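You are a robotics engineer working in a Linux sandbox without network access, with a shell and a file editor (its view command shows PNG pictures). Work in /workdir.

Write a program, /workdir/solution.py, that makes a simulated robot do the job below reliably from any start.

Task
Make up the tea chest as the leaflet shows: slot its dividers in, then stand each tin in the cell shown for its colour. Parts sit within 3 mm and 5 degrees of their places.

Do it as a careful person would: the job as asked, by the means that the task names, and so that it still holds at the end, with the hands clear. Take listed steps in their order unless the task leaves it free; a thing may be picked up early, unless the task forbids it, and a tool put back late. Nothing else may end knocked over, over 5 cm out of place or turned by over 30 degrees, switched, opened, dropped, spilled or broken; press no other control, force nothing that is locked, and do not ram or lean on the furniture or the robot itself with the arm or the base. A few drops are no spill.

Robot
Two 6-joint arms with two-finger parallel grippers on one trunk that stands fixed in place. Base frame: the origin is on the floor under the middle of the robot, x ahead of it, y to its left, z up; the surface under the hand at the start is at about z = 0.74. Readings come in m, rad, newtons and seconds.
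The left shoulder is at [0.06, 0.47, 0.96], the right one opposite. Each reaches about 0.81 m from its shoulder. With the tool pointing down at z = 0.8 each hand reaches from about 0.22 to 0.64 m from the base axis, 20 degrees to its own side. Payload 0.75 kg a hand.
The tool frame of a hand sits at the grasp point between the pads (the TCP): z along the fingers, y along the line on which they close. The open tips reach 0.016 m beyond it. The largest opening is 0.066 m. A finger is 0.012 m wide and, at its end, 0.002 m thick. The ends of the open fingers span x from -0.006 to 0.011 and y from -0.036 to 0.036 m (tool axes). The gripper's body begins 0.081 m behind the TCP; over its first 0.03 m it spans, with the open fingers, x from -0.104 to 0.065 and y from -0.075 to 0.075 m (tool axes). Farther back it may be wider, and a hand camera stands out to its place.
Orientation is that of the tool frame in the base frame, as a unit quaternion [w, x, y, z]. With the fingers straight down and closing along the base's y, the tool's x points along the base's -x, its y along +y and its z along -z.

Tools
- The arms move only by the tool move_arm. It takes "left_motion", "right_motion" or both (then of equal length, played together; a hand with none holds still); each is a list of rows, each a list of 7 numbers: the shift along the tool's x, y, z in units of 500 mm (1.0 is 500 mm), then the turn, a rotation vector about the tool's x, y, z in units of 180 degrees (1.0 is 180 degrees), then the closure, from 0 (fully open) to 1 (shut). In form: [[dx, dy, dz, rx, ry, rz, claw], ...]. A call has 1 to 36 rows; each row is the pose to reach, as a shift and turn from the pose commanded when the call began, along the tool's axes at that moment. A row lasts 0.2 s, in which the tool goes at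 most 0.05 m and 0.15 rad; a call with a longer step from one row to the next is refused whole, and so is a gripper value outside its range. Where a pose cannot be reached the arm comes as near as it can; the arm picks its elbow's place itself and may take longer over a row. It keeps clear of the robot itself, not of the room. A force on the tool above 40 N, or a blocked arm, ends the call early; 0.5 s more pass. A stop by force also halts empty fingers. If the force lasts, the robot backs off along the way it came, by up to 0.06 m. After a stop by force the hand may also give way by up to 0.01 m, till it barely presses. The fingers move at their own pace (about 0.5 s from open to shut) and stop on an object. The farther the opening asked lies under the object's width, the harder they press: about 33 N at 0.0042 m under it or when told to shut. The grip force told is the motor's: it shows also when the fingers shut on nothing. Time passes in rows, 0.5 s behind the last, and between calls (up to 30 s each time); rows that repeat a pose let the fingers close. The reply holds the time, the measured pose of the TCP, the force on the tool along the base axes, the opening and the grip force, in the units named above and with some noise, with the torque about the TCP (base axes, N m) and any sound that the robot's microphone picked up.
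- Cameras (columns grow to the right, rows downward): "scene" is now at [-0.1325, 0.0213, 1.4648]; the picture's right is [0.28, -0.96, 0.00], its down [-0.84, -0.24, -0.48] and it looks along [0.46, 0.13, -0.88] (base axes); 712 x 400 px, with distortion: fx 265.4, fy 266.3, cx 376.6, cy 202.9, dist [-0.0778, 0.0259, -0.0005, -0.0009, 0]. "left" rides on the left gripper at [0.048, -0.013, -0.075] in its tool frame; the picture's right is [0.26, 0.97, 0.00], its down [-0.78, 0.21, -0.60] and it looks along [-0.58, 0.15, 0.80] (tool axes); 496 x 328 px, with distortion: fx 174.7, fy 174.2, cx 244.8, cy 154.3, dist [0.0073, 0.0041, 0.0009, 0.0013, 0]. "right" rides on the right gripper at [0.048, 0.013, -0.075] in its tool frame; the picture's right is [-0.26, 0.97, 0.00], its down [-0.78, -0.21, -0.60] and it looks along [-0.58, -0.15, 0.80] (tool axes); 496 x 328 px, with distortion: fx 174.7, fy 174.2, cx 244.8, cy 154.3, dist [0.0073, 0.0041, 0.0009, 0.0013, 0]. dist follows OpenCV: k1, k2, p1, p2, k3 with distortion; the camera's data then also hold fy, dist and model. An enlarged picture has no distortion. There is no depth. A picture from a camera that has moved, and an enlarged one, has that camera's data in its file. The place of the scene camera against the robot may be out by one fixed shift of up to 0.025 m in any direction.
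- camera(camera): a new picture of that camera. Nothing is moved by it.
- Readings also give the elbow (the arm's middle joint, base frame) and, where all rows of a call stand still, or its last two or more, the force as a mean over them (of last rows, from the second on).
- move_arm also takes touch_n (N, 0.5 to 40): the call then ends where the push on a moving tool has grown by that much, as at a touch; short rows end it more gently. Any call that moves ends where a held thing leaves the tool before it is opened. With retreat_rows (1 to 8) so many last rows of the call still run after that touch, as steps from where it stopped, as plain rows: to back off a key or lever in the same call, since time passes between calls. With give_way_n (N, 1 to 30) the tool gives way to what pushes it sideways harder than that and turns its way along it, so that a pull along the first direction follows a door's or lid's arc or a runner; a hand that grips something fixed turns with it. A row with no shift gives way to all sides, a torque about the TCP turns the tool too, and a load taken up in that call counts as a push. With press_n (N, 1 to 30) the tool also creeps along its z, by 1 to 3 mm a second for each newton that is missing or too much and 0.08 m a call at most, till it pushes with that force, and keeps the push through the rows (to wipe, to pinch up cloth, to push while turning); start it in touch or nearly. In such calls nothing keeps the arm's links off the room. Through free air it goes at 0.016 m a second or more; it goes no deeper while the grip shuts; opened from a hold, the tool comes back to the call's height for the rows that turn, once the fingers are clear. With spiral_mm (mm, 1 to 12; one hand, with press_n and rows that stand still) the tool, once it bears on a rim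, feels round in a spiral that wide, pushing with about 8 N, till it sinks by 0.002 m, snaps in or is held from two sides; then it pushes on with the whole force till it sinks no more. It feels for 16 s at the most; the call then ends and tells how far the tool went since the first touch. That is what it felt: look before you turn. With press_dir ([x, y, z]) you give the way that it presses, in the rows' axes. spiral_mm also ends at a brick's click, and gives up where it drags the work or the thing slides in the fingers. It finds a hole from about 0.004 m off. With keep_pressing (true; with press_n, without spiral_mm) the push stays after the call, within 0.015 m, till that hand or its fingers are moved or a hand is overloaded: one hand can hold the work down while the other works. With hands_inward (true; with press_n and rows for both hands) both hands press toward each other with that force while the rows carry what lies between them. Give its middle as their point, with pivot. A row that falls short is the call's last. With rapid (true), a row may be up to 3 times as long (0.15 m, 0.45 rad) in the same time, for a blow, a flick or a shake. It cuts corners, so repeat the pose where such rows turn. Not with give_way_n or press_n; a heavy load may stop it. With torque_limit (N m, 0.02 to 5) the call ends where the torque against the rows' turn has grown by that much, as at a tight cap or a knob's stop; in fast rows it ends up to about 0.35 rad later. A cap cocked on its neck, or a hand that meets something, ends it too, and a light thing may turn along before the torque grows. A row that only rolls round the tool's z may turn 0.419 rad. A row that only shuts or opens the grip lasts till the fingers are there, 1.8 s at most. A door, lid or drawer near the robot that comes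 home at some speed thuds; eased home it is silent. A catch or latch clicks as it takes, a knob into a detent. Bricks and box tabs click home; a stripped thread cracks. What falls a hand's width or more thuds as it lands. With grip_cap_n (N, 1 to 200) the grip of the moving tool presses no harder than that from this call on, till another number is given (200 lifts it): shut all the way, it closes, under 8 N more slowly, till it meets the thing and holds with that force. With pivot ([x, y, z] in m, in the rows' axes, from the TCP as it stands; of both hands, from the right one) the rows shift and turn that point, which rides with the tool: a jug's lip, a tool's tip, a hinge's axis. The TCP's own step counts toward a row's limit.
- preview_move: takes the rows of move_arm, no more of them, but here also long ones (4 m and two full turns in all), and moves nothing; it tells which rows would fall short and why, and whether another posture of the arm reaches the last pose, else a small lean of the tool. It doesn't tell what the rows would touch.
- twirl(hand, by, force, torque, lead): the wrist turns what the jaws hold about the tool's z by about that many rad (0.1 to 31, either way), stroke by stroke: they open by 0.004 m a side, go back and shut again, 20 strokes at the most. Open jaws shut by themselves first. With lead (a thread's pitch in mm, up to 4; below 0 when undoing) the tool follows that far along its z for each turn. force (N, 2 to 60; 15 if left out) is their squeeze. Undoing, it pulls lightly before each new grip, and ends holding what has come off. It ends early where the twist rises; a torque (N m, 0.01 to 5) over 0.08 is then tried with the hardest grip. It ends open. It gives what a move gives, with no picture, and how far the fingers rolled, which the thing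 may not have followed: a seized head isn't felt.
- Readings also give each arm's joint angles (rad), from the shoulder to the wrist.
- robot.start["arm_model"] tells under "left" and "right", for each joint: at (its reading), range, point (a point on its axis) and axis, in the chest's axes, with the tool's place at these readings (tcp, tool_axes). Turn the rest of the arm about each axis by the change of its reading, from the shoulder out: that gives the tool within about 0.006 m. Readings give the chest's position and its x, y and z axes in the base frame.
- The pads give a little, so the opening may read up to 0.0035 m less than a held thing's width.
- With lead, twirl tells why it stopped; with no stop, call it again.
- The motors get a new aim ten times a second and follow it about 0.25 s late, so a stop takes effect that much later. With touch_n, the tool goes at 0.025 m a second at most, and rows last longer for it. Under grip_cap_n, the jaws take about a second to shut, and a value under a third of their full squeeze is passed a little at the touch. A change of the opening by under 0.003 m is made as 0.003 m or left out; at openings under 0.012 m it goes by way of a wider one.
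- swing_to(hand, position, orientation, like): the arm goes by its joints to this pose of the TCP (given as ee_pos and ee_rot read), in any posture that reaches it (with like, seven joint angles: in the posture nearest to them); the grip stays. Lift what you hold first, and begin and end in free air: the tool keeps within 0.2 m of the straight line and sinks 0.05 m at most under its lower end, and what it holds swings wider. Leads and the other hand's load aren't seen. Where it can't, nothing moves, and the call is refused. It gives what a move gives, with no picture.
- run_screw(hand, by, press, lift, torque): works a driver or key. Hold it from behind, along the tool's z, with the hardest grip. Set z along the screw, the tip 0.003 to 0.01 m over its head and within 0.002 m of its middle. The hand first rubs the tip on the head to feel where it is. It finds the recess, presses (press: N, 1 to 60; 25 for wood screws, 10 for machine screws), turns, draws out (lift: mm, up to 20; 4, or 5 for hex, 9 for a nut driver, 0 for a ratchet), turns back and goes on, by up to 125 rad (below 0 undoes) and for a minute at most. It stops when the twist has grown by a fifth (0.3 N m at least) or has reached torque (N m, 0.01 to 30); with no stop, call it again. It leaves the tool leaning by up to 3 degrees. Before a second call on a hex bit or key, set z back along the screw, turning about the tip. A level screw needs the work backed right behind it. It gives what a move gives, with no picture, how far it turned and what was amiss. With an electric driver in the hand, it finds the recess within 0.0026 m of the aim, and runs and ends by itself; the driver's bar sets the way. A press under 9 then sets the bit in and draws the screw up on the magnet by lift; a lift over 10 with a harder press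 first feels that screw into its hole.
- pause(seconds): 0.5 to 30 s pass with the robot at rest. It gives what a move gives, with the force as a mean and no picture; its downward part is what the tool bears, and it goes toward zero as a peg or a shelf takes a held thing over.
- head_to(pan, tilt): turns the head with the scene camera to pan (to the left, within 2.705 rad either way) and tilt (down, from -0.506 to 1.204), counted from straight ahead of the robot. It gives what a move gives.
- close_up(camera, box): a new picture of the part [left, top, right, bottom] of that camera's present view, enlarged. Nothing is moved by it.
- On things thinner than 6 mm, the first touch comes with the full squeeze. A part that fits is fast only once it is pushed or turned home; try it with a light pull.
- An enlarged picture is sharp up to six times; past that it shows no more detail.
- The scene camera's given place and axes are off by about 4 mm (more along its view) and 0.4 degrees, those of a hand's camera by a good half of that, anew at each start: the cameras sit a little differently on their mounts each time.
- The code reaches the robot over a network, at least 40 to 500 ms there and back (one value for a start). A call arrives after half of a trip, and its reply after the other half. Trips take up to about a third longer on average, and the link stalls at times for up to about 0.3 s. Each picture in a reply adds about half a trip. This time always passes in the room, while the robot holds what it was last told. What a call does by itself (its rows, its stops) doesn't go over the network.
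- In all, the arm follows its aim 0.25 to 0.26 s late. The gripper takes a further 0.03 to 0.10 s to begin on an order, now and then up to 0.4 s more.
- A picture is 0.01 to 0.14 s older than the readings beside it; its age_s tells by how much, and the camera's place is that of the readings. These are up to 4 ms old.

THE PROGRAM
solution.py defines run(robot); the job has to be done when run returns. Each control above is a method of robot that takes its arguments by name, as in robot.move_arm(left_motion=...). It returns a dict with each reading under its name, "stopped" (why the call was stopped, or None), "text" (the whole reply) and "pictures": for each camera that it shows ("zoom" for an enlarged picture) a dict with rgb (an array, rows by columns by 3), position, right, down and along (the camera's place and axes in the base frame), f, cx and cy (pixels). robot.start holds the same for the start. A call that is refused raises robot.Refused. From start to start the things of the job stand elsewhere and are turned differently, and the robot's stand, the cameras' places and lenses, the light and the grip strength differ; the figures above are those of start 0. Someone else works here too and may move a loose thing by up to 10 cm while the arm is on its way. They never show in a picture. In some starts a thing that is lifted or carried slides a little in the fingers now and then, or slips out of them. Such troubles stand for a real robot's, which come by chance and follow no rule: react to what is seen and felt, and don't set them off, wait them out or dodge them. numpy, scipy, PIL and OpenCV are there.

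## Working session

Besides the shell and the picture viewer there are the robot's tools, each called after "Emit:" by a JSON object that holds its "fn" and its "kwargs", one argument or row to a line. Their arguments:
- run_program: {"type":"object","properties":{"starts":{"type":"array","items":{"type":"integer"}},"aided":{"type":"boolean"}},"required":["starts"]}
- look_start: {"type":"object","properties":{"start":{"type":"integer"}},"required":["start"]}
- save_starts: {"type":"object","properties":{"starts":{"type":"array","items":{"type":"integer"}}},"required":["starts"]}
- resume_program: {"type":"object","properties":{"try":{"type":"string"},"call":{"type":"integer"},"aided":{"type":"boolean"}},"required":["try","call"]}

Start 0 reads:
time_s: 0.0
left_ee_pos: [0.3462, 0.07, 0.9787]
left_ee_rot: [-0.007, 0.002, 1.0, 0.009]
left_wrist_force: [0.3, 0.0, -0.5]
left_torque: [0.01, 0.03, 0.02]
left_opening: 0.066
left_finger_force: 0.1
left_joint angles: [0.949, 0.504, 0.0, 1.117, 0.002, 1.543, 0.946]
left_elbow: [0.1749, 0.3101, 1.1939]
right_ee_pos: [0.3992, -0.2673, 1.0219]
right_ee_rot: [-0.009, -0.002, 1.0, -0.006]
right_wrist_force: [0.2, -0.6, -0.5]
right_torque: [0.02, -0.01, 0.05]
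right_opening: 0.066
right_finger_force: 0.0
right_joint angles: [0.539, 0.141, 0.0, 1.52, 0.0, 1.503, 0.534]
right_elbow: [0.147, -0.418, 1.249]
chest position: [0.0001, -0.0, 0.96]
chest axes: [[1.0, -0.0002, 0.0], [0.0002, 1.0, 0.0], [0.0, 0.0, 1.0]]
head pan, tilt: [0.279, 1.073]
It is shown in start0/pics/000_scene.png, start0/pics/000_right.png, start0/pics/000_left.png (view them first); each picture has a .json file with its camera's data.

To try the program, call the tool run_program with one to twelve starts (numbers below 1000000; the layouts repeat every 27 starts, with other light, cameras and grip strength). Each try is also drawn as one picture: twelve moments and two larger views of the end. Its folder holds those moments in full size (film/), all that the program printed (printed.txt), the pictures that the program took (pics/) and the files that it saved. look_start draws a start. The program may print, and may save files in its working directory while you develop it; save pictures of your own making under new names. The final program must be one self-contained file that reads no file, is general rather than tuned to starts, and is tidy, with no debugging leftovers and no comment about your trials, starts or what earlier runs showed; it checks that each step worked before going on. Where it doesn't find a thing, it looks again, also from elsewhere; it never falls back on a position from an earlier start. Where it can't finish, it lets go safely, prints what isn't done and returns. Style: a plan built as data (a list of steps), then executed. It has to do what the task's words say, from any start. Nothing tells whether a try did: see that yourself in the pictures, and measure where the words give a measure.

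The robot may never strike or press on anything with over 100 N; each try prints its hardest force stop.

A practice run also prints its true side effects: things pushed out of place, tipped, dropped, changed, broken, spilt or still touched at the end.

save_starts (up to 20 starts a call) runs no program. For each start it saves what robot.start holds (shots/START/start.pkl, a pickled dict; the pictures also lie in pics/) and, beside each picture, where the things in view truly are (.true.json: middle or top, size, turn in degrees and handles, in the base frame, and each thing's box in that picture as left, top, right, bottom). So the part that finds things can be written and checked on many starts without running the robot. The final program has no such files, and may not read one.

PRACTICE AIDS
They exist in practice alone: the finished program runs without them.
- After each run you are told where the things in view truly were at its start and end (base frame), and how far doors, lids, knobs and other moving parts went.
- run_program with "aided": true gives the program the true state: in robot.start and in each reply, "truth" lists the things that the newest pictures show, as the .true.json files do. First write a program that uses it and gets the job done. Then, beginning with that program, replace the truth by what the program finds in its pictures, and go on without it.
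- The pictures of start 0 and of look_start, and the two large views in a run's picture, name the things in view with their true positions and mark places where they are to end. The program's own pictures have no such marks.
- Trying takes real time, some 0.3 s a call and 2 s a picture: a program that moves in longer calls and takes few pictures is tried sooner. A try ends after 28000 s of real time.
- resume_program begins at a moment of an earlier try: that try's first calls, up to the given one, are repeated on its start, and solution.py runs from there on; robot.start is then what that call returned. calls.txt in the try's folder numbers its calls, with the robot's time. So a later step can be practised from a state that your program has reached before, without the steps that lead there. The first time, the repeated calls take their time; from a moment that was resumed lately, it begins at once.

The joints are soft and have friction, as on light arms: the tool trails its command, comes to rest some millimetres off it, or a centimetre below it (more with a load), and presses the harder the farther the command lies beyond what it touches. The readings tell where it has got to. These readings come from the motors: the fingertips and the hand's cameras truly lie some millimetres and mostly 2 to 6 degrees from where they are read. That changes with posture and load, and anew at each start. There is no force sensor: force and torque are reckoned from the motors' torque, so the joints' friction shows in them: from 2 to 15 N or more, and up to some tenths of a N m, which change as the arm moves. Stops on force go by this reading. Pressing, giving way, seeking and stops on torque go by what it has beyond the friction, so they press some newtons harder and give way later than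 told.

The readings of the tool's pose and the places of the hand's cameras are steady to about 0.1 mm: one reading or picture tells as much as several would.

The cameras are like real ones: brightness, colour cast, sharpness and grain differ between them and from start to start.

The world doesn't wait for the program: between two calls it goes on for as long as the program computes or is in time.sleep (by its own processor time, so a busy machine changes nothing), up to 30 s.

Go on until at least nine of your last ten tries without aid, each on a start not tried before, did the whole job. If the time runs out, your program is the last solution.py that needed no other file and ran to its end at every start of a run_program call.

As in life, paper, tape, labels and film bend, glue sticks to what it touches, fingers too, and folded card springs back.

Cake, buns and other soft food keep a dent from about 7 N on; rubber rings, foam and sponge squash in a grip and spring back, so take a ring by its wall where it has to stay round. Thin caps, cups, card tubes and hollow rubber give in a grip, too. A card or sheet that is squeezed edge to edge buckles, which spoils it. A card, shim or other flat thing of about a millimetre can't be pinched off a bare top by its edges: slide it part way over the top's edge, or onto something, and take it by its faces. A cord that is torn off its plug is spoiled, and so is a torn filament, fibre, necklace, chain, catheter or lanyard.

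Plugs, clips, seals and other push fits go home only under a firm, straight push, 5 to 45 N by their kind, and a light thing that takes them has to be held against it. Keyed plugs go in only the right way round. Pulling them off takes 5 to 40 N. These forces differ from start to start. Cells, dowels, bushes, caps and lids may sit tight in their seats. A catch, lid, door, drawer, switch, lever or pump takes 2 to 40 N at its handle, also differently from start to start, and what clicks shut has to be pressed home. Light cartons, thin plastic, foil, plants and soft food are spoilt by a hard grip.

```bash
cd /workdir; ls -laR . | head -50; cat start0/pics/*.json; nproc; free -g; python3 -c "import numpy, scipy, cv2, PIL; print(numpy.__version__, scipy.__version__, cv2.__version__, PIL.__version__)"
```

```text
.:
total 16
drwxr-xr-x  4 agent agent 4096 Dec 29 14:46 .
drwxr-xr-x 22 root  root  4096 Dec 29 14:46 ..
drwxr-xr-x  2 agent agent 4096 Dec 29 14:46 pics
drwxr-xr-x  3 agent agent 4096 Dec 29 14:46 start0

./pics:
total 8
drwxr-xr-x 2 agent agent 4096 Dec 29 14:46 .
drwxr-xr-x 4 agent agent 4096 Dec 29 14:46 ..

./start0:
total 12
drwxr-xr-x 3 agent agent 4096 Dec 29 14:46 .
drwxr-xr-x 4 agent agent 4096 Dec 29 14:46 ..
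drwxr-xr-x 2 agent agent 4096 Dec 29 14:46 pics

./start0/pics:
total 976
drwxr-xr-x 2 agent agent   4096 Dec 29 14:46 .
drwxr-xr-x 3 agent agent   4096 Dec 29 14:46 ..
-rw-r--r-- 1 agent agent    275 Jan  1  1970 000_left.json
-rw-r--r-- 1 agent agent 254098 Jan  1  1970 000_left.png
-rw-r--r-- 1 agent agent    276 Jan  1  1970 000_right.json
-rw-r--r-- 1 agent agent 247663 Jan  1  1970 000_right.png
-rw-r--r-- 1 agent agent    279 Jan  1  1970 000_scene.json
-rw-r--r-- 1 agent agent 470095 Jan  1  1970 000_scene.png
{"position": [0.2991, 0.0552, 1.0537], "right": [-0.2526, 0.9673, 0.0234], "down": [0.7851, 0.1907, 0.5893], "along": [0.5656, 0.1671, -0.8075], "f": 174.7, "cx": 244.8, "cy": 154.3, "fy": 174.2, "dist": [0.0073, 0.0041, 0.0009, 0.0013, 0], "model": "radial", "age_s": 0.055}{"position": [0.3532, -0.2533, 1.0973], "right": [0.252, 0.9676, -0.0153], "down": [0.7881, -0.196, 0.5835], "along": [0.5617, -0.1591, -0.8119], "f": 174.7, "cx": 244.8, "cy": 154.3, "fy": 174.2, "dist": [0.0073, 0.0041, 0.0009, 0.0013, 0], "model": "radial", "age_s": 0.046}{"position": [-0.1325, 0.0213, 1.4648], "right": [0.2751, -0.9614, 0.0], "down": [-0.8446, -0.2417, -0.4778], "along": [0.4593, 0.1314, -0.8785], "f": 265.4, "cx": 376.6, "cy": 202.9, "fy": 266.3, "dist": [-0.0778, 0.0259, -0.0005, -0.0009, 0], "model": "radial", "age_s": 0.028}2
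               total        used        free      shared  buff/cache   available
Mem:               3           0           3           0           0           3
Swap:              0           0           0
2.3.5 1.16.1 4.12.0 12.3.0
```

View /workdir/start0/pics/000_scene.png

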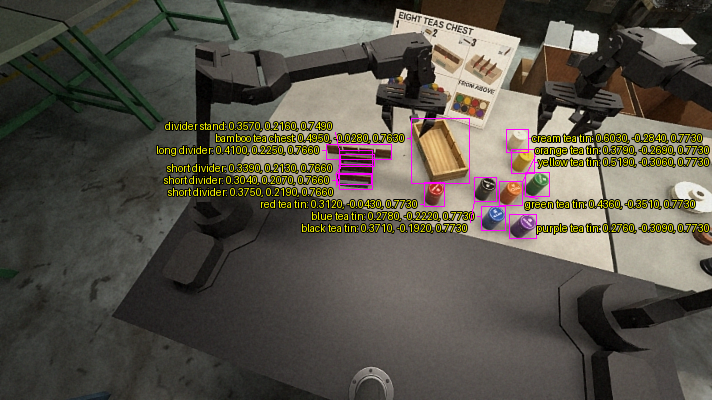

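View /workdir/start0/pics/000_right.png

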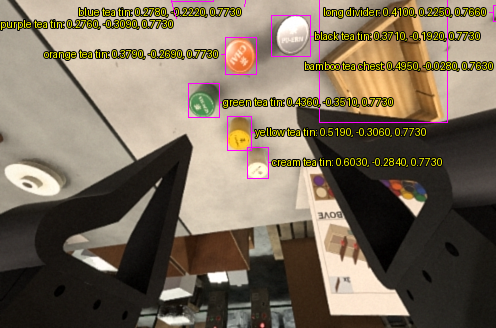

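View /workdir/start0/pics/000_left.png

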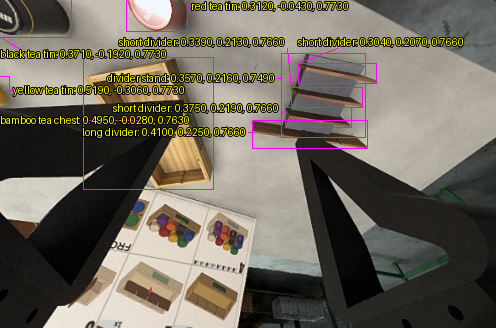

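Emit:
{"fn": "save_starts", "kwargs": {
  "starts": [0,1,2,3,4,5,6,7,8,9,10,11,12,13]
}}

```text
shots/0: start.pkl, pics/000_scene.true.json, pics/000_right.true.json, pics/000_left.true.json
shots/1: start.pkl, pics/000_scene.true.json, pics/000_right.true.json, pics/000_left.true.json
shots/2: start.pkl, pics/000_scene.true.json, pics/000_right.true.json, pics/000_left.true.json
shots/3: start.pkl, pics/000_scene.true.json, pics/000_right.true.json, pics/000_left.true.json
shots/4: start.pkl, pics/000_scene.true.json, pics/000_right.true.json, pics/000_left.true.json
shots/5: start.pkl, pics/000_scene.true.json, pics/000_right.true.json, pics/000_left.true.json
shots/6: start.pkl, pics/000_scene.true.json, pics/000_right.true.json, pics/000_left.true.json
shots/7: start.pkl, pics/000_scene.true.json, pics/000_right.true.json, pics/000_left.true.json
shots/8: start.pkl, pics/000_scene.true.json, pics/000_right.true.json, pics/000_left.true.json
shots/9: start.pkl, pics/000_scene.true.json, pics/000_right.true.json, pics/000_left.true.json
shots/10: start.pkl, pics/000_scene.true.json, pics/000_right.true.json, pics/000_left.true.json
shots/11: start.pkl, pics/000_scene.true.json, pics/000_right.true.json, pics/000_left.true.json
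shots/12: start.pkl, pics/000_scene.true.json, pics/000_right.true.json, pics/000_left.true.json
shots/13: start.pkl, pics/000_scene.true.json, pics/000_right.true.json, pics/000_left.true.json
```

Emit:
{"fn": "look_start", "kwargs": {
  "start": 1
}}

```text
time_s: 0.0
left_ee_pos: [0.2821, 0.067, 1.0701]
left_ee_rot: [-0.006, 0.001, 1.0, 0.01]
left_wrist_force: [-0.4, -0.3, -0.5]
left_torque: [-0.02, 0.01, 0.01]
left_opening: 0.066
left_finger_force: 0.1
left_joint angles: [1.066, 0.393, 0.0, 0.991, 0.002, 1.782, 1.065]
left_elbow: [0.1421, 0.3211, 1.2141]
right_ee_pos: [0.3484, -0.2302, 1.0183]
right_ee_rot: [-0.007, -0.001, 1.0, -0.005]
right_wrist_force: [0.4, 0.5, -0.4]
right_torque: [-0.05, 0.0, 0.04]
right_opening: 0.066
right_finger_force: 0.2
right_joint angles: [0.693, 0.073, 0.0, 1.621, 0.002, 1.466, 0.689]
right_elbow: [0.1221, -0.4179, 1.255]
chest position: [0.0001, -0.0002, 0.9601]
chest axes: [[1.0, -0.0002, 0.0], [0.0002, 1.0, 0.0], [0.0, 0.0, 1.0]]
head pan, tilt: [-0.096, 0.848]
pictures: runs/002_start1/pics/000_scene.png, runs/002_start1/pics/000_right.png, runs/002_start1/pics/000_left.png
```

```bash
cd /workdir; ls -R shots/0 runs; cat shots/0/pics/000_scene.true.json; echo; python3 -c "
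import pickle
d=pickle.load(open('shots/0/start.pkl','rb'))
for k,v in d.items():
    if k=='pictures':
        for c,p in v.items():
            print(c,{kk:(vv if kk!='rgb' else vv.shape) for kk,vv in p.items()})
    else: print(k,':',v)
"
```

```text
runs:
002_start1

runs/002_start1:
pics

runs/002_start1/pics:
000_left.json
000_left.png
000_right.json
000_right.png
000_scene.json
000_scene.png

shots/0:
pics
start.pkl

shots/0/pics:
000_left.json
000_left.png
000_left.true.json
000_right.json
000_right.png
000_right.true.json
000_scene.json
000_scene.png
000_scene.true.json
{"time_s": 0.0, "things": [{"name": "bamboo tea chest", "centre": [0.495, -0.028, 0.763], "size": [0.224, 0.119, 0.047], "yaw": -151.0, "tilt": 0, "foot_top_z": [0.74, 0.787], "box": [411, 118, 469, 183]}, {"name": "long divider", "centre": [0.41, 0.225, 0.766], "size": [0.213, 0.004, 0.04], "yaw": -80.0, "tilt": 0, "foot_top_z": [0.746, 0.786], "box": [326, 144, 391, 159]}, {"name": "short divider", "centre": [0.304, 0.207, 0.766], "size": [0.107, 0.004, 0.04], "yaw": -80.0, "tilt": 0, "foot_top_z": [0.746, 0.786], "box": [336, 173, 371, 184]}, {"name": "short divider", "centre": [0.339, 0.213, 0.766], "size": [0.107, 0.004, 0.04], "yaw": -80.0, "tilt": 0, "foot_top_z": [0.746, 0.786], "box": [339, 164, 372, 174]}, {"name": "short divider", "centre": [0.375, 0.219, 0.766], "size": [0.107, 0.004, 0.04], "yaw": -80.0, "tilt": 0, "foot_top_z": [0.746, 0.786], "box": [340, 154, 374, 166]}, {"name": "green tea tin", "centre": [0.436, -0.351, 0.773], "size": [0.046, 0.046, 0.066], "yaw": -174.0, "tilt": 0, "foot_top_z": [0.74, 0.806], "box": [525, 172, 549, 196]}, {"name": "yellow tea tin", "centre": [0.519, -0.306, 0.773], "size": [0.046, 0.046, 0.066], "yaw": -1.0, "tilt": 0, "foot_top_z": [0.74, 0.806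], "box": [511, 149, 534, 173]}, {"name": "red tea tin", "centre": [0.312, -0.043, 0.773], "size": [0.046, 0.046, 0.066], "yaw": 151.0, "tilt": 0, "foot_top_z": [0.74, 0.806], "box": [424, 182, 444, 206]}, {"name": "cream tea tin", "centre": [0.603, -0.284, 0.773], "size": [0.046, 0.046, 0.066], "yaw": -53.0, "tilt": 0, "foot_top_z": [0.74, 0.806], "box": [506, 129, 528, 152]}, {"name": "blue tea tin", "centre": [0.278, -0.222, 0.773], "size": [0.046, 0.046, 0.066], "yaw": -49.0, "tilt": 0, "foot_top_z": [0.74, 0.806], "box": [481, 206, 505, 230]}, {"name": "black tea tin", "centre": [0.371, -0.192, 0.773], "size": [0.046, 0.046, 0.066], "yaw": 81.0, "tilt": 0, "foot_top_z": [0.74, 0.806], "box": [474, 177, 496, 201]}, {"name": "orange tea tin", "centre": [0.379, -0.269, 0.773], "size": [0.046, 0.046, 0.066], "yaw": -56.0, "tilt": 0, "foot_top_z": [0.74, 0.806], "box": [499, 181, 522, 205]}, {"name": "purple tea tin", "centre": [0.276, -0.309, 0.773], "size": [0.046, 0.046, 0.066], "yaw": -129.0, "tilt": 0, "foot_top_z": [0.74, 0.806], "box": [509, 214, 536, 238]}, {"name": "divider stand", "centre": [0.357, 0.216, 0.749], "size": [0.09, 0.14, 0.018], "yaw": -80.0, "tilt": 0, "foot_top_z": [0.74, 0.758], "box": [339, 150, 372, 189]}]}
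stopped : None
text : time_s: 0.0
left_ee_pos: [0.3462, 0.07, 0.9787]
left_ee_rot: [-0.007, 0.002, 1.0, 0.009]
left_wrist_force: [0.3, 0.0, -0.5]
left_torque: [0.01, 0.03, 0.02]
left_opening: 0.066
left_finger_force: 0.1
left_joint angles: [0.949, 0.504, 0.0, 1.117, 0.002, 1.543, 0.946]
left_elbow: [0.1749, 0.3101, 1.1939]
right_ee_pos: [0.3992, -0.2673, 1.0219]
right_ee_rot: [-0.009, -0.002, 1.0, -0.006]
right_wrist_force: [0.2, -0.6, -0.5]
right_torque: [0.02, -0.01, 0.05]
right_opening: 0.066
right_finger_force: 0.0
right_joint angles: [0.539, 0.141, 0.0, 1.52, 0.0, 1.503, 0.534]
right_elbow: [0.147, -0.418, 1.249]
chest position: [0.0001, -0.0, 0.96]
chest axes: [[1.0, -0.0002, 0.0], [0.0002, 1.0, 0.0], [0.0, 0.0, 1.0]]
head pan, tilt: [0.279, 1.073]
time_s : 0.0
left_ee_pos : [0.3462, 0.07, 0.9787]
left_ee_rot : [-0.007, 0.002, 1.0, 0.009]
left_wrist_force : [0.3, 0.0, -0.5]
left_torque : [0.01, 0.03, 0.02]
left_opening : 0.066
left_finger_force : 0.1
left_joint angles : [0.949, 0.504, 0.0, 1.117, 0.002, 1.543, 0.946]
left_elbow : [0.1749, 0.3101, 1.1939]
right_ee_pos : [0.3992, -0.2673, 1.0219]
right_ee_rot : [-0.009, -0.002, 1.0, -0.006]
right_wrist_force : [0.2, -0.6, -0.5]
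right_torque : [0.02, -0.01, 0.05]
right_opening : 0.066
right_finger_force : 0.0
right_joint angles : [0.539, 0.141, 0.0, 1.52, 0.0, 1.503, 0.534]
right_elbow : [0.147, -0.418, 1.249]
chest position : [0.0001, -0.0, 0.96]
chest axes : [[1.0, -0.0002, 0.0], [0.0002, 1.0, 0.0], [0.0, 0.0, 1.0]]
head pan, tilt : [0.279, 1.073]
scene {'position': array([-0.1325,  0.0213,  1.4648]), 'right': array([ 0.2751, -0.9614,  0.    ]), 'down': array([-0.8446, -0.2417, -0.4778]), 'along': array([ 0.4593,  0.1314, -0.8785]), 'f': 265.4, 'cx': 376.6, 'cy': 202.9, 'fy': 266.3, 'dist': array([-0.0778,  0.0259, -0.0005, -0.0009,  0.    ]), 'model': 'radial', 'age_s': 0.028, 'rgb': (400, 712, 3)}
right {'position': array([ 0.3532, -0.2533,  1.0973]), 'right': array([ 0.252 ,  0.9676, -0.0153]), 'down': array([ 0.7881, -0.196 ,  0.5835]), 'along': array([ 0.5617, -0.1591, -0.8119]), 'f': 174.7, 'cx': 244.8, 'cy': 154.3, 'fy': 174.2, 'dist': array([0.0073, 0.0041, 0.0009, 0.0013, 0.    ]), 'model': 'radial', 'age_s': 0.046, 'rgb': (328, 496, 3)}
left {'position': array([0.2991, 0.0552, 1.0537]), 'right': array([-0.2526,  0.9673,  0.0234]), 'down': array([0.7851, 0.1907, 0.5893]), 'along': array([ 0.5656,  0.1671, -0.8075]), 'f': 174.7, 'cx': 244.8, 'cy': 154.3, 'fy': 174.2, 'dist': array([0.0073, 0.0041, 0.0009, 0.0013, 0.    ]), 'model': 'radial', 'age_s': 0.055, 'rgb': (328, 496, 3)}
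arm_model : {'left': {'at': [0.94963, 0.50457, 0.0, 1.11771, 0.00105, 1.54357, 0.94527], 'range': [[-3.05433, 3.05433], [-1.81514, 1.22173], [0.0, 0.0], [0.03491, 3.10669], [-3.05433, 3.05433], [-1.8326, 2.19911], [-3.05433, 3.05433]], 'point': [[0.06, 0.47, -0.048], [0.06, 0.47, 0.0], [0.06, 0.47, 0.0], [0.1747, 0.3097, 0.2338], [0.291, 0.1472, 0.2235], [0.3491, 0.066, 0.2184], [0.3475, 0.068, 0.1137]], 'axis': [[0.0, 0.0, -1.0], [0.8133, 0.5819, 0.0], [0.0, 0.0, 0.0], [0.8133, 0.5819, 0.0], [-0.5811, 0.8122, 0.0515], [0.8132, 0.582, -0.001], [0.015, -0.0192, 0.9997]], 'slides': [False, False, False, False, False, False, False], 'tcp': [0.3462, 0.0698, 0.0187], 'tool_axes': [[-0.9999, 0.0034, 0.0142], [0.0037, 0.9998, 0.0191], [-0.0142, 0.0192, -0.9997]]}, 'right': {'at': [0.53878, 0.14067, 0.0, 1.52036, 0.00017, 1.5036, 0.53425], 'range': [[-3.05433, 3.05433], [-1.81514, 1.22173], [0.0, 0.0], [0.03491, 3.10669], [-3.05433, 3.05433], [-1.8326, 2.19911], [-3.05433, 3.05433]], 'point': [[0.06, -0.47, -0.0481], [0.06, -0.47, 0.0], [0.06, -0.47, 0.0], [0.1467, -0.4182, 0.2887], [0.3177, -0.316, 0.2707], [0.4032, -0.2649, 0.2617], [0.4011, -0.2661, 0.157]], 'axis': [[0.0, 0.0, 1.0], [-0.5131, 0.8584, 0.0], [0.0, 0.0, 0.0], [-0.5131, 0.8584, 0.0], [0.8549, 0.511, -0.09], [-0.513, 0.8584, 0.0003], [-0.0198, -0.0115, -0.9997]], 'slides': [False, False, False, False, False, False, False], 'tcp': [0.3993, -0.2672, 0.062], 'tool_axes': [[-0.9998, -0.0036, 0.019], [-0.0038, 0.9999, -0.0115], [-0.019, -0.0115, -0.9998]]}}
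```

View /workdir/runs/002_start1/pics/000_scene.png

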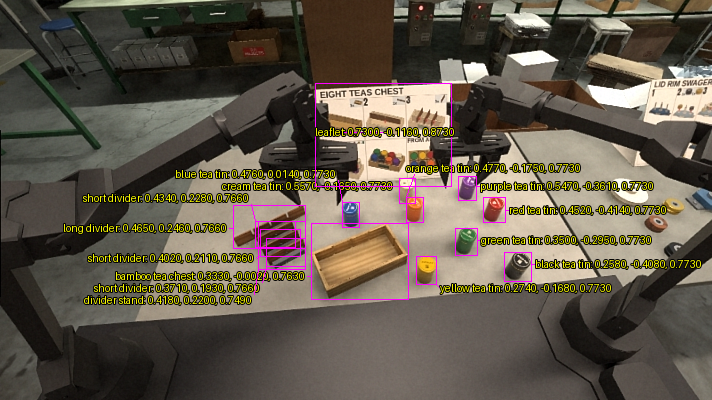

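Emit:
{"fn": "save_starts", "kwargs": {
  "starts": [14,15,16]
}}

```text
shots/14: start.pkl, pics/000_scene.true.json, pics/000_right.true.json, pics/000_left.true.json
shots/15: start.pkl, pics/000_scene.true.json, pics/000_right.true.json, pics/000_left.true.json
shots/16: start.pkl, pics/000_scene.true.json, pics/000_right.true.json, pics/000_left.true.json
```

```bash
cd /workdir; cat > /tmp/lay.py <<'E'
import json,glob,pickle
import numpy as np
for s in range(17):
    th={}
    L=[]
    for c in ['scene','left','right']:
        for t in json.load(open(f'shots/{s}/pics/000_{c}.true.json'))['things']:
            k=(t['name'],tuple(t['centre']))
            th[k]=t
    d=pickle.load(open(f'shots/{s}/start.pkl','rb'))
    print('---',s,d['left_ee_pos'],d['right_ee_pos'],d['head pan, tilt'],d['chest position'],d['pictures']['scene']['position'],d['pictures']['scene']['f'],d['pictures']['left']['f'])
    for k,t in th.items():
        if 'tin' in t['name']: L.append((t['name'].split()[0],t['centre'][:2],)); sz=t['size']
        else: print('  ',t['name'],t['centre'],t['size'],t['yaw'],t['tilt'],t['foot_top_z'])
    print('  ',sz,L)
E
python3 /tmp/lay.py
```

```text
--- 0 [0.3462, 0.07, 0.9787] [0.3992, -0.2673, 1.0219] [0.279, 1.073] [0.0001, -0.0, 0.96] [-0.1325  0.0213  1.4648] 265.4 174.7
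   bamboo tea chest [0.495, -0.028, 0.763] [0.224, 0.119, 0.047] -151.0 0 [0.74, 0.787]
   long divider [0.41, 0.225, 0.766] [0.213, 0.004, 0.04] -80.0 0 [0.746, 0.786]
   short divider [0.304, 0.207, 0.766] [0.107, 0.004, 0.04] -80.0 0 [0.746, 0.786]
   short divider [0.339, 0.213, 0.766] [0.107, 0.004, 0.04] -80.0 0 [0.746, 0.786]
   short divider [0.375, 0.219, 0.766] [0.107, 0.004, 0.04] -80.0 0 [0.746, 0.786]
   divider stand [0.357, 0.216, 0.749] [0.09, 0.14, 0.018] -80.0 0 [0.74, 0.758]
   [0.046, 0.046, 0.066] [('green', [0.436, -0.351]), ('yellow', [0.519, -0.306]), ('red', [0.312, -0.043]), ('cream', [0.603, -0.284]), ('blue', [0.278, -0.222]), ('black', [0.371, -0.192]), ('orange', [0.379, -0.269]), ('purple', [0.276, -0.309])]
--- 1 [0.2821, 0.067, 1.0701] [0.3484, -0.2302, 1.0183] [-0.096, 0.848] [0.0001, -0.0002, 0.9601] [-0.1118 -0.0091  1.4844] 306.9 174.7
   bamboo tea chest [0.333, -0.002, 0.763] [0.224, 0.119, 0.047] 111.0 0 [0.74, 0.787]
   long divider [0.465, 0.246, 0.766] [0.213, 0.004, 0.04] -61.0 0 [0.746, 0.786]
   short divider [0.371, 0.193, 0.766] [0.107, 0.004, 0.04] -61.0 0 [0.746, 0.786]
   short divider [0.402, 0.211, 0.766] [0.107, 0.004, 0.04] -61.0 0 [0.746, 0.786]
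   short divider [0.434, 0.228, 0.766] [0.107, 0.004, 0.04] -61.0 0 [0.746, 0.786]
   divider stand [0.418, 0.22, 0.749] [0.09, 0.14, 0.018] -61.0 0 [0.74, 0.758]
   leaflet [0.73, -0.116, 0.873] [0.42, 0.193, 0.265] -90.0 0 [0.74, 1.005]
   [0.046, 0.046, 0.066] [('green', [0.35, -0.295]), ('yellow', [0.274, -0.168]), ('red', [0.452, -0.414]), ('cream', [0.557, -0.165]), ('blue', [0.476, 0.014]), ('black', [0.258, -0.408]), ('orange', [0.477, -0.175]), ('purple', [0.547, -0.361])]
--- 2 [0.3276, 0.261, 1.0758] [0.285, -0.0411, 1.0437] [-0.208, 0.705] [0.0, -0.0001, 0.9599] [-0.1045 -0.0216  1.4987] 281.1 174.7
   bamboo tea chest [0.457, 0.156, 0.763] [0.224, 0.119, 0.047] -89.0 0 [0.74, 0.787]
   long divider [0.555, 0.416, 0.766] [0.213, 0.004, 0.04] -95.0 0 [0.746, 0.786]
   short divider [0.447, 0.425, 0.766] [0.107, 0.004, 0.04] -95.0 0 [0.746, 0.786]
   short divider [0.483, 0.422, 0.766] [0.107, 0.004, 0.04] -95.0 0 [0.746, 0.786]
   short divider [0.519, 0.419, 0.766] [0.107, 0.004, 0.04] -95.0 0 [0.746, 0.786]
   divider stand [0.501, 0.421, 0.749] [0.09, 0.14, 0.018] -95.0 0 [0.74, 0.758]
   [0.046, 0.046, 0.066] [('green', [0.614, 0.093]), ('yellow', [0.468, -0.102]), ('red', [0.304, -0.343]), ('cream', [0.524, -0.012]), ('blue', [0.6, 0.21]), ('black', [0.336, -0.073]), ('orange', [0.573, -0.169]), ('purple', [0.38, -0.158])]
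--- 3 [0.3331, 0.1177, 0.9984] [0.2675, -0.1095, 1.0732] [0.195, 0.963] [0.0001, 0.0, 0.96] [-0.1217  0.017   1.4739] 342.3 174.7
   bamboo tea chest [0.338, 0.09, 0.763] [0.224, 0.119, 0.047] 80.0 0 [0.74, 0.787]
   long divider [0.505, 0.427, 0.766] [0.213, 0.004, 0.04] -86.0 0 [0.746, 0.786]
   short divider [0.398, 0.419, 0.766] [0.107, 0.004, 0.04] -86.0 0 [0.746, 0.786]
   short divider [0.434, 0.422, 0.766] [0.107, 0.004, 0.04] -86.0 0 [0.746, 0.786]
   short divider [0.47, 0.425, 0.766] [0.107, 0.004, 0.04] -86.0 0 [0.746, 0.786]
   divider stand [0.452, 0.423, 0.749] [0.09, 0.14, 0.018] -86.0 0 [0.74, 0.758]
   leaflet [0.726, 0.159, 0.873] [0.42, 0.193, 0.265] -89.0 0 [0.74, 1.005]
   [0.046, 0.046, 0.066] [('green', [0.481, 0.103]), ('yellow', [0.403, -0.371]), ('red', [0.511, -0.109]), ('cream', [0.319, -0.157]), ('blue', [0.504, 0.02]), ('black', [0.427, -0.152]), ('orange', [0.286, -0.347]), ('purple', [0.549, -0.183])]
--- 4 [0.2826, 0.0638, 1.0819] [0.4497, -0.2906, 0.9892] [-0.099, 0.986] [0.0, 0.0001, 0.9602] [-0.1224 -0.0085  1.472 ] 343.3 174.7
   bamboo tea chest [0.37, 0.0, 0.763] [0.224, 0.119, 0.047] 0.0 0 [0.74, 0.787]
   long divider [0.386, 0.327, 0.766] [0.213, 0.004, 0.04] -90.0 0 [0.746, 0.786]
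   short divider [0.278, 0.327, 0.766] [0.107, 0.004, 0.04] -90.0 0 [0.746, 0.786]
   short divider [0.314, 0.327, 0.766] [0.107, 0.004, 0.04] -90.0 0 [0.746, 0.786]
   short divider [0.35, 0.327, 0.766] [0.107, 0.004, 0.04] -90.0 0 [0.746, 0.786]
   divider stand [0.332, 0.327, 0.749] [0.09, 0.14, 0.018] -90.0 0 [0.74, 0.758]
   [0.046, 0.046, 0.066] [('green', [0.359, 0.123]), ('yellow', [0.628, -0.209]), ('red', [0.564, 0.033]), ('cream', [0.301, -0.184]), ('blue', [0.625, -0.11]), ('black', [0.455, 0.173]), ('orange', [0.455, -0.154]), ('purple', [0.232, -0.361])]
--- 5 [0.3372, 0.1049, 0.9849] [0.3601, -0.212, 1.0265] [-0.199, 0.862] [0.0001, 0.0003, 0.96] [-0.1143 -0.0187  1.483 ] 301.9 174.7
   bamboo tea chest [0.409, 0.089, 0.763] [0.224, 0.119, 0.047] 11.0 0 [0.74, 0.787]
   long divider [0.349, 0.32, 0.766] [0.213, 0.004, 0.04] -85.0 0 [0.746, 0.786]
   short divider [0.241, 0.311, 0.766] [0.107, 0.004, 0.04] -85.0 0 [0.746, 0.786]
   short divider [0.277, 0.314, 0.766] [0.107, 0.004, 0.04] -85.0 0 [0.746, 0.786]
   short divider [0.313, 0.317, 0.766] [0.107, 0.004, 0.04] -85.0 0 [0.746, 0.786]
   divider stand [0.295, 0.315, 0.749] [0.09, 0.14, 0.018] -85.0 0 [0.74, 0.758]
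   leaflet [0.679, -0.028, 0.873] [0.42, 0.193, 0.265] -97.0 0 [0.74, 1.005]
   [0.046, 0.046, 0.066] [('green', [0.215, 0.048]), ('yellow', [0.496, -0.151]), ('red', [0.25, -0.177]), ('cream', [0.349, -0.079]), ('blue', [0.349, -0.268]), ('black', [0.483, -0.077]), ('orange', [0.327, -0.45]), ('purple', [0.473, -0.325])]
--- 6 [0.2798, 0.0761, 1.063] [0.3519, -0.2255, 1.0488] [0.178, 1.11] [0.0001, -0.0002, 0.96] [-0.134   0.0132  1.462 ] 297.0 174.7
   bamboo tea chest [0.484, 0.04, 0.763] [0.224, 0.119, 0.047] 69.0 0 [0.74, 0.787]
   long divider [0.384, 0.304, 0.766] [0.213, 0.004, 0.04] -67.0 0 [0.746, 0.786]
   short divider [0.284, 0.262, 0.766] [0.107, 0.004, 0.04] -67.0 0 [0.746, 0.786]
   short divider [0.317, 0.276, 0.766] [0.107, 0.004, 0.04] -67.0 0 [0.746, 0.786]
   short divider [0.35, 0.29, 0.766] [0.107, 0.004, 0.04] -67.0 0 [0.746, 0.786]
   divider stand [0.334, 0.283, 0.749] [0.09, 0.14, 0.018] -67.0 0 [0.74, 0.758]
   [0.046, 0.046, 0.066] [('green', [0.316, 0.105]), ('yellow', [0.344, -0.147]), ('red', [0.426, -0.219]), ('cream', [0.434, -0.298]), ('blue', [0.574, -0.214]), ('black', [0.329, -0.04]), ('orange', [0.46, -0.472]), ('purple', [0.54, -0.3])]
--- 7 [0.3344, 0.1142, 0.9966] [0.3795, -0.1727, 0.984] [-0.178, 1.077] [0.0, 0.0001, 0.9601] [-0.1312 -0.0137  1.4645] 281.3 174.7
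   bamboo tea chest [0.444, 0.002, 0.763] [0.224, 0.119, 0.047] 96.0 0 [0.74, 0.787]
   long divider [0.489, 0.286, 0.766] [0.213, 0.004, 0.04] -94.0 0 [0.746, 0.786]
   short divider [0.381, 0.292, 0.766] [0.107, 0.004, 0.04] -94.0 0 [0.746, 0.786]
   short divider [0.417, 0.29, 0.766] [0.107, 0.004, 0.04] -94.0 0 [0.746, 0.786]
   short divider [0.453, 0.288, 0.766] [0.107, 0.004, 0.04] -94.0 0 [0.746, 0.786]
   divider stand [0.435, 0.289, 0.749] [0.09, 0.14, 0.018] -94.0 0 [0.74, 0.758]
   leaflet [0.746, 0.107, 0.873] [0.42, 0.193, 0.265] -91.0 0 [0.74, 1.005]
   [0.046, 0.046, 0.066] [('green', [0.491, -0.473]), ('yellow', [0.424, -0.228]), ('red', [0.308, -0.2]), ('cream', [0.346, -0.367]), ('blue', [0.303, 0.086]), ('black', [0.578, -0.005]), ('orange', [0.511, -0.227]), ('purple', [0.526, -0.323])]
--- 8 [0.3413, 0.0901, 1.0107] [0.3599, -0.2108, 0.9874] [-0.187, 1.054] [0.0002, -0.0, 0.96] [-0.1293 -0.0147  1.4663] 321.1 174.7
   bamboo tea chest [0.335, 0.028, 0.763] [0.224, 0.119, 0.047] 50.0 0 [0.74, 0.787]
   long divider [0.48, 0.28, 0.766] [0.213, 0.004, 0.04] -101.0 0 [0.746, 0.786]
   short divider [0.374, 0.3, 0.766] [0.107, 0.004, 0.04] -101.0 0 [0.746, 0.786]
   short divider [0.409, 0.293, 0.766] [0.107, 0.004, 0.04] -101.0 0 [0.746, 0.786]
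   short divider [0.444, 0.287, 0.766] [0.107, 0.004, 0.04] -101.0 0 [0.746, 0.786]
   divider stand [0.427, 0.29, 0.749] [0.09, 0.14, 0.018] -101.0 0 [0.74, 0.758]
   leaflet [0.736, 0.015, 0.873] [0.42, 0.193, 0.265] -89.0 0 [0.74, 1.005]
   [0.046, 0.046, 0.066] [('green', [0.536, -0.109]), ('yellow', [0.225, -0.329]), ('red', [0.563, -0.274]), ('cream', [0.355, -0.282]), ('blue', [0.55, 0.092]), ('black', [0.523, -0.436]), ('orange', [0.309, -0.166]), ('purple', [0.453, -0.356])]
--- 9 [0.3461, 0.2349, 1.0698] [0.3348, -0.1092, 0.9836] [0.354, 0.904] [-0.0, 0.0001, 0.96] [-0.1212  0.0317  1.4791] 275.5 174.7
   bamboo tea chest [0.311, 0.138, 0.763] [0.224, 0.119, 0.047] -68.0 0 [0.74, 0.787]
   long divider [0.327, 0.405, 0.766] [0.213, 0.004, 0.04] -66.0 0 [0.746, 0.786]
   short divider [0.229, 0.36, 0.766] [0.107, 0.004, 0.04] -66.0 0 [0.746, 0.786]
   short divider [0.262, 0.375, 0.766] [0.107, 0.004, 0.04] -66.0 0 [0.746, 0.786]
   short divider [0.294, 0.39, 0.766] [0.107, 0.004, 0.04] -66.0 0 [0.746, 0.786]
   divider stand [0.278, 0.383, 0.749] [0.09, 0.14, 0.018] -66.0 0 [0.74, 0.758]
   leaflet [0.696, 0.198, 0.873] [0.42, 0.193, 0.265] -107.0 0 [0.74, 1.005]
   [0.046, 0.046, 0.066] [('green', [0.461, -0.334]), ('yellow', [0.519, -0.179]), ('red', [0.414, -0.06]), ('cream', [0.269, -0.067]), ('blue', [0.588, -0.088]), ('black', [0.222, -0.23]), ('orange', [0.278, -0.162]), ('purple', [0.388, -0.163])]
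--- 10 [0.3107, 0.1693, 1.0829] [0.3374, -0.0998, 1.0251] [-0.148, 0.998] [0.0, 0.0001, 0.96] [-0.124  -0.0123  1.4707] 279.6 174.7
   bamboo tea chest [0.391, 0.101, 0.763] [0.224, 0.119, 0.047] -101.0 0 [0.74, 0.787]
   long divider [0.458, 0.363, 0.766] [0.213, 0.004, 0.04] -111.0 0 [0.746, 0.786]
   short divider [0.357, 0.401, 0.766] [0.107, 0.004, 0.04] -111.0 0 [0.746, 0.786]
   short divider [0.39, 0.389, 0.766] [0.107, 0.004, 0.04] -111.0 0 [0.746, 0.786]
   short divider [0.424, 0.376, 0.766] [0.107, 0.004, 0.04] -111.0 0 [0.746, 0.786]
   divider stand [0.407, 0.382, 0.749] [0.09, 0.14, 0.018] -111.0 0 [0.74, 0.758]
   [0.046, 0.046, 0.066] [('green', [0.603, -0.099]), ('yellow', [0.263, -0.183]), ('red', [0.426, -0.137]), ('cream', [0.246, 0.039]), ('blue', [0.523, 0.032]), ('black', [0.472, -0.269]), ('orange', [0.346, -0.153]), ('purple', [0.336, -0.311])]
--- 11 [0.2736, 0.0958, 1.0784] [0.3254, -0.1364, 1.0529] [-0.204, 0.93] [0.0001, -0.0002, 0.96] [-0.1193 -0.0181  1.4767] 279.7 174.7
   bamboo tea chest [0.427, -0.034, 0.763] [0.224, 0.119, 0.047] -84.0 0 [0.74, 0.787]
   long divider [0.564, 0.344, 0.766] [0.213, 0.004, 0.04] -57.0 0 [0.746, 0.786]
   short divider [0.473, 0.285, 0.766] [0.107, 0.004, 0.04] -57.0 0 [0.746, 0.786]
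   short divider [0.504, 0.305, 0.766] [0.107, 0.004, 0.04] -57.0 0 [0.746, 0.786]
   short divider [0.534, 0.324, 0.766] [0.107, 0.004, 0.04] -57.0 0 [0.746, 0.786]
   [0.046, 0.046, 0.066] [('green', [0.601, -0.185]), ('yellow', [0.603, -0.059]), ('red', [0.562, -0.282]), ('cream', [0.308, -0.303]), ('blue', [0.573, 0.09]), ('black', [0.429, -0.293]), ('orange', [0.357, -0.198]), ('purple', [0.399, -0.462])]
--- 12 [0.3125, 0.1668, 1.055] [0.3197, -0.1501, 1.0174] [0.157, 0.902] [-0.0001, -0.0, 0.9601] [-0.1165  0.0143  1.4792] 269.0 174.7
   bamboo tea chest [0.469, 0.108, 0.763] [0.224, 0.119, 0.047] 63.0 0 [0.74, 0.787]
   long divider [0.518, 0.365, 0.766] [0.213, 0.004, 0.04] -92.0 0 [0.746, 0.786]
   short divider [0.41, 0.368, 0.766] [0.107, 0.004, 0.04] -92.0 0 [0.746, 0.786]
   short divider [0.446, 0.367, 0.766] [0.107, 0.004, 0.04] -92.0 0 [0.746, 0.786]
   short divider [0.482, 0.366, 0.766] [0.107, 0.004, 0.04] -92.0 0 [0.746, 0.786]
   divider stand [0.464, 0.366, 0.749] [0.09, 0.14, 0.018] -92.0 0 [0.74, 0.758]
   [0.046, 0.046, 0.066] [('green', [0.362, -0.114]), ('yellow', [0.451, -0.103]), ('red', [0.316, 0.028]), ('cream', [0.232, -0.079]), ('blue', [0.305, -0.212]), ('black', [0.247, 0.195]), ('orange', [0.526, -0.133]), ('purple', [0.406, -0.264])]
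--- 13 [0.3468, 0.0666, 0.9585] [0.3766, -0.1793, 1.0025] [0.024, 0.979] [0.0001, -0.0001, 0.9598] [-0.1214  0.0021  1.4725] 265.9 174.7
   bamboo tea chest [0.462, 0.01, 0.763] [0.224, 0.119, 0.047] 10.0 0 [0.74, 0.787]
   long divider [0.41, 0.205, 0.766] [0.213, 0.004, 0.04] -127.0 0 [0.746, 0.786]
   short divider [0.323, 0.27, 0.766] [0.107, 0.004, 0.04] -127.0 0 [0.746, 0.786]
   short divider [0.352, 0.248, 0.766] [0.107, 0.004, 0.04] -127.0 0 [0.746, 0.786]
   short divider [0.381, 0.227, 0.766] [0.107, 0.004, 0.04] -127.0 0 [0.746, 0.786]
   divider stand [0.366, 0.238, 0.749] [0.09, 0.14, 0.018] -127.0 0 [0.74, 0.758]
   leaflet [0.721, -0.066, 0.873] [0.42, 0.193, 0.265] -85.0 0 [0.74, 1.005]
   [0.046, 0.046, 0.066] [('green', [0.318, -0.267]), ('yellow', [0.428, -0.163]), ('red', [0.524, -0.142]), ('cream', [0.51, -0.417]), ('blue', [0.259, 0.011]), ('black', [0.334, -0.185]), ('orange', [0.532, -0.302]), ('purple', [0.382, -0.414])]
--- 14 [0.3515, -0.0079, 0.9568] [0.3304, -0.3938, 1.0603] [-0.443, 0.874] [0.0, 0.0002, 0.96] [-0.1223 -0.0402  1.4819] 323.9 174.7
   bamboo tea chest [0.319, -0.071, 0.763] [0.224, 0.119, 0.047] -89.0 0 [0.74, 0.787]
   long divider [0.36, 0.17, 0.766] [0.213, 0.004, 0.04] -80.0 0 [0.746, 0.786]
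   short divider [0.253, 0.151, 0.766] [0.107, 0.004, 0.04] -80.0 0 [0.746, 0.786]
   short divider [0.289, 0.157, 0.766] [0.107, 0.004, 0.04] -80.0 0 [0.746, 0.786]
   short divider [0.324, 0.163, 0.766] [0.107, 0.004, 0.04] -80.0 0 [0.746, 0.786]
   divider stand [0.306, 0.16, 0.749] [0.09, 0.14, 0.018] -80.0 0 [0.74, 0.758]
   leaflet [0.705, 0.137, 0.873] [0.42, 0.193, 0.265] -96.0 0 [0.74, 1.005]
   [0.046, 0.046, 0.066] [('green', [0.533, 0.109]), ('yellow', [0.444, -0.472]), ('red', [0.454, 0.005]), ('cream', [0.296, -0.242]), ('blue', [0.59, -0.291]), ('black', [0.448, -0.078]), ('orange', [0.346, -0.324]), ('purple', [0.278, -0.456])]
--- 15 [0.3619, 0.2091, 1.0416] [0.2755, -0.0857, 1.0702] [-0.009, 0.834] [0.0002, -0.0002, 0.96] [-1.1030e-01 -9.0000e-04  1.4857e+00] 267.9 174.7
   bamboo tea chest [0.401, 0.143, 0.763] [0.224, 0.119, 0.047] -101.0 0 [0.74, 0.787]
   long divider [0.552, 0.352, 0.766] [0.213, 0.004, 0.04] -81.0 0 [0.746, 0.786]
   short divider [0.445, 0.335, 0.766] [0.107, 0.004, 0.04] -81.0 0 [0.746, 0.786]
   short divider [0.48, 0.341, 0.766] [0.107, 0.004, 0.04] -81.0 0 [0.746, 0.786]
   short divider [0.516, 0.346, 0.766] [0.107, 0.004, 0.04] -81.0 0 [0.746, 0.786]
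   divider stand [0.498, 0.344, 0.749] [0.09, 0.14, 0.018] -81.0 0 [0.74, 0.758]
   [0.046, 0.046, 0.066] [('green', [0.468, -0.281]), ('yellow', [0.367, -0.157]), ('red', [0.601, 0.039]), ('cream', [0.302, -0.058]), ('blue', [0.469, -0.15]), ('black', [0.635, -0.221]), ('orange', [0.49, -0.062]), ('purple', [0.383, -0.271])]
--- 16 [0.3268, 0.1352, 1.0335] [0.381, -0.2305, 1.0384] [0.07, 0.901] [-0.0002, 0.0001, 0.9599] [-0.1154  0.0063  1.4795] 296.7 174.7
   bamboo tea chest [0.347, 0.047, 0.763] [0.224, 0.119, 0.047] -92.0 0 [0.74, 0.787]
   long divider [0.498, 0.326, 0.766] [0.213, 0.004, 0.04] -102.0 0 [0.746, 0.786]
   short divider [0.393, 0.348, 0.766] [0.107, 0.004, 0.04] -102.0 0 [0.746, 0.786]
   short divider [0.428, 0.341, 0.766] [0.107, 0.004, 0.04] -102.0 0 [0.746, 0.786]
   short divider [0.463, 0.333, 0.766] [0.107, 0.004, 0.04] -102.0 0 [0.746, 0.786]
   divider stand [0.446, 0.337, 0.749] [0.09, 0.14, 0.018] -102.0 0 [0.74, 0.758]
   [0.046, 0.046, 0.066] [('green', [0.501, -0.143]), ('yellow', [0.276, -0.193]), ('red', [0.678, -0.239]), ('cream', [0.407, -0.165]), ('blue', [0.563, -0.013]), ('black', [0.49, 0.12]), ('orange', [0.524, -0.396]), ('purple', [0.354, -0.328])]
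```

```bash
cd /workdir; python3 -c "
import pickle,numpy as np
from PIL import Image
ims=[pickle.load(open(f'shots/{s}/start.pkl','rb'))['pictures']['scene']['rgb'] for s in range(12)]
rows=[np.hstack(ims[i*3:i*3+3]) for i in range(4)]
Image.fromarray(np.vstack(rows)).save('/tmp/m.png')
"
```

```text
(no output)
```

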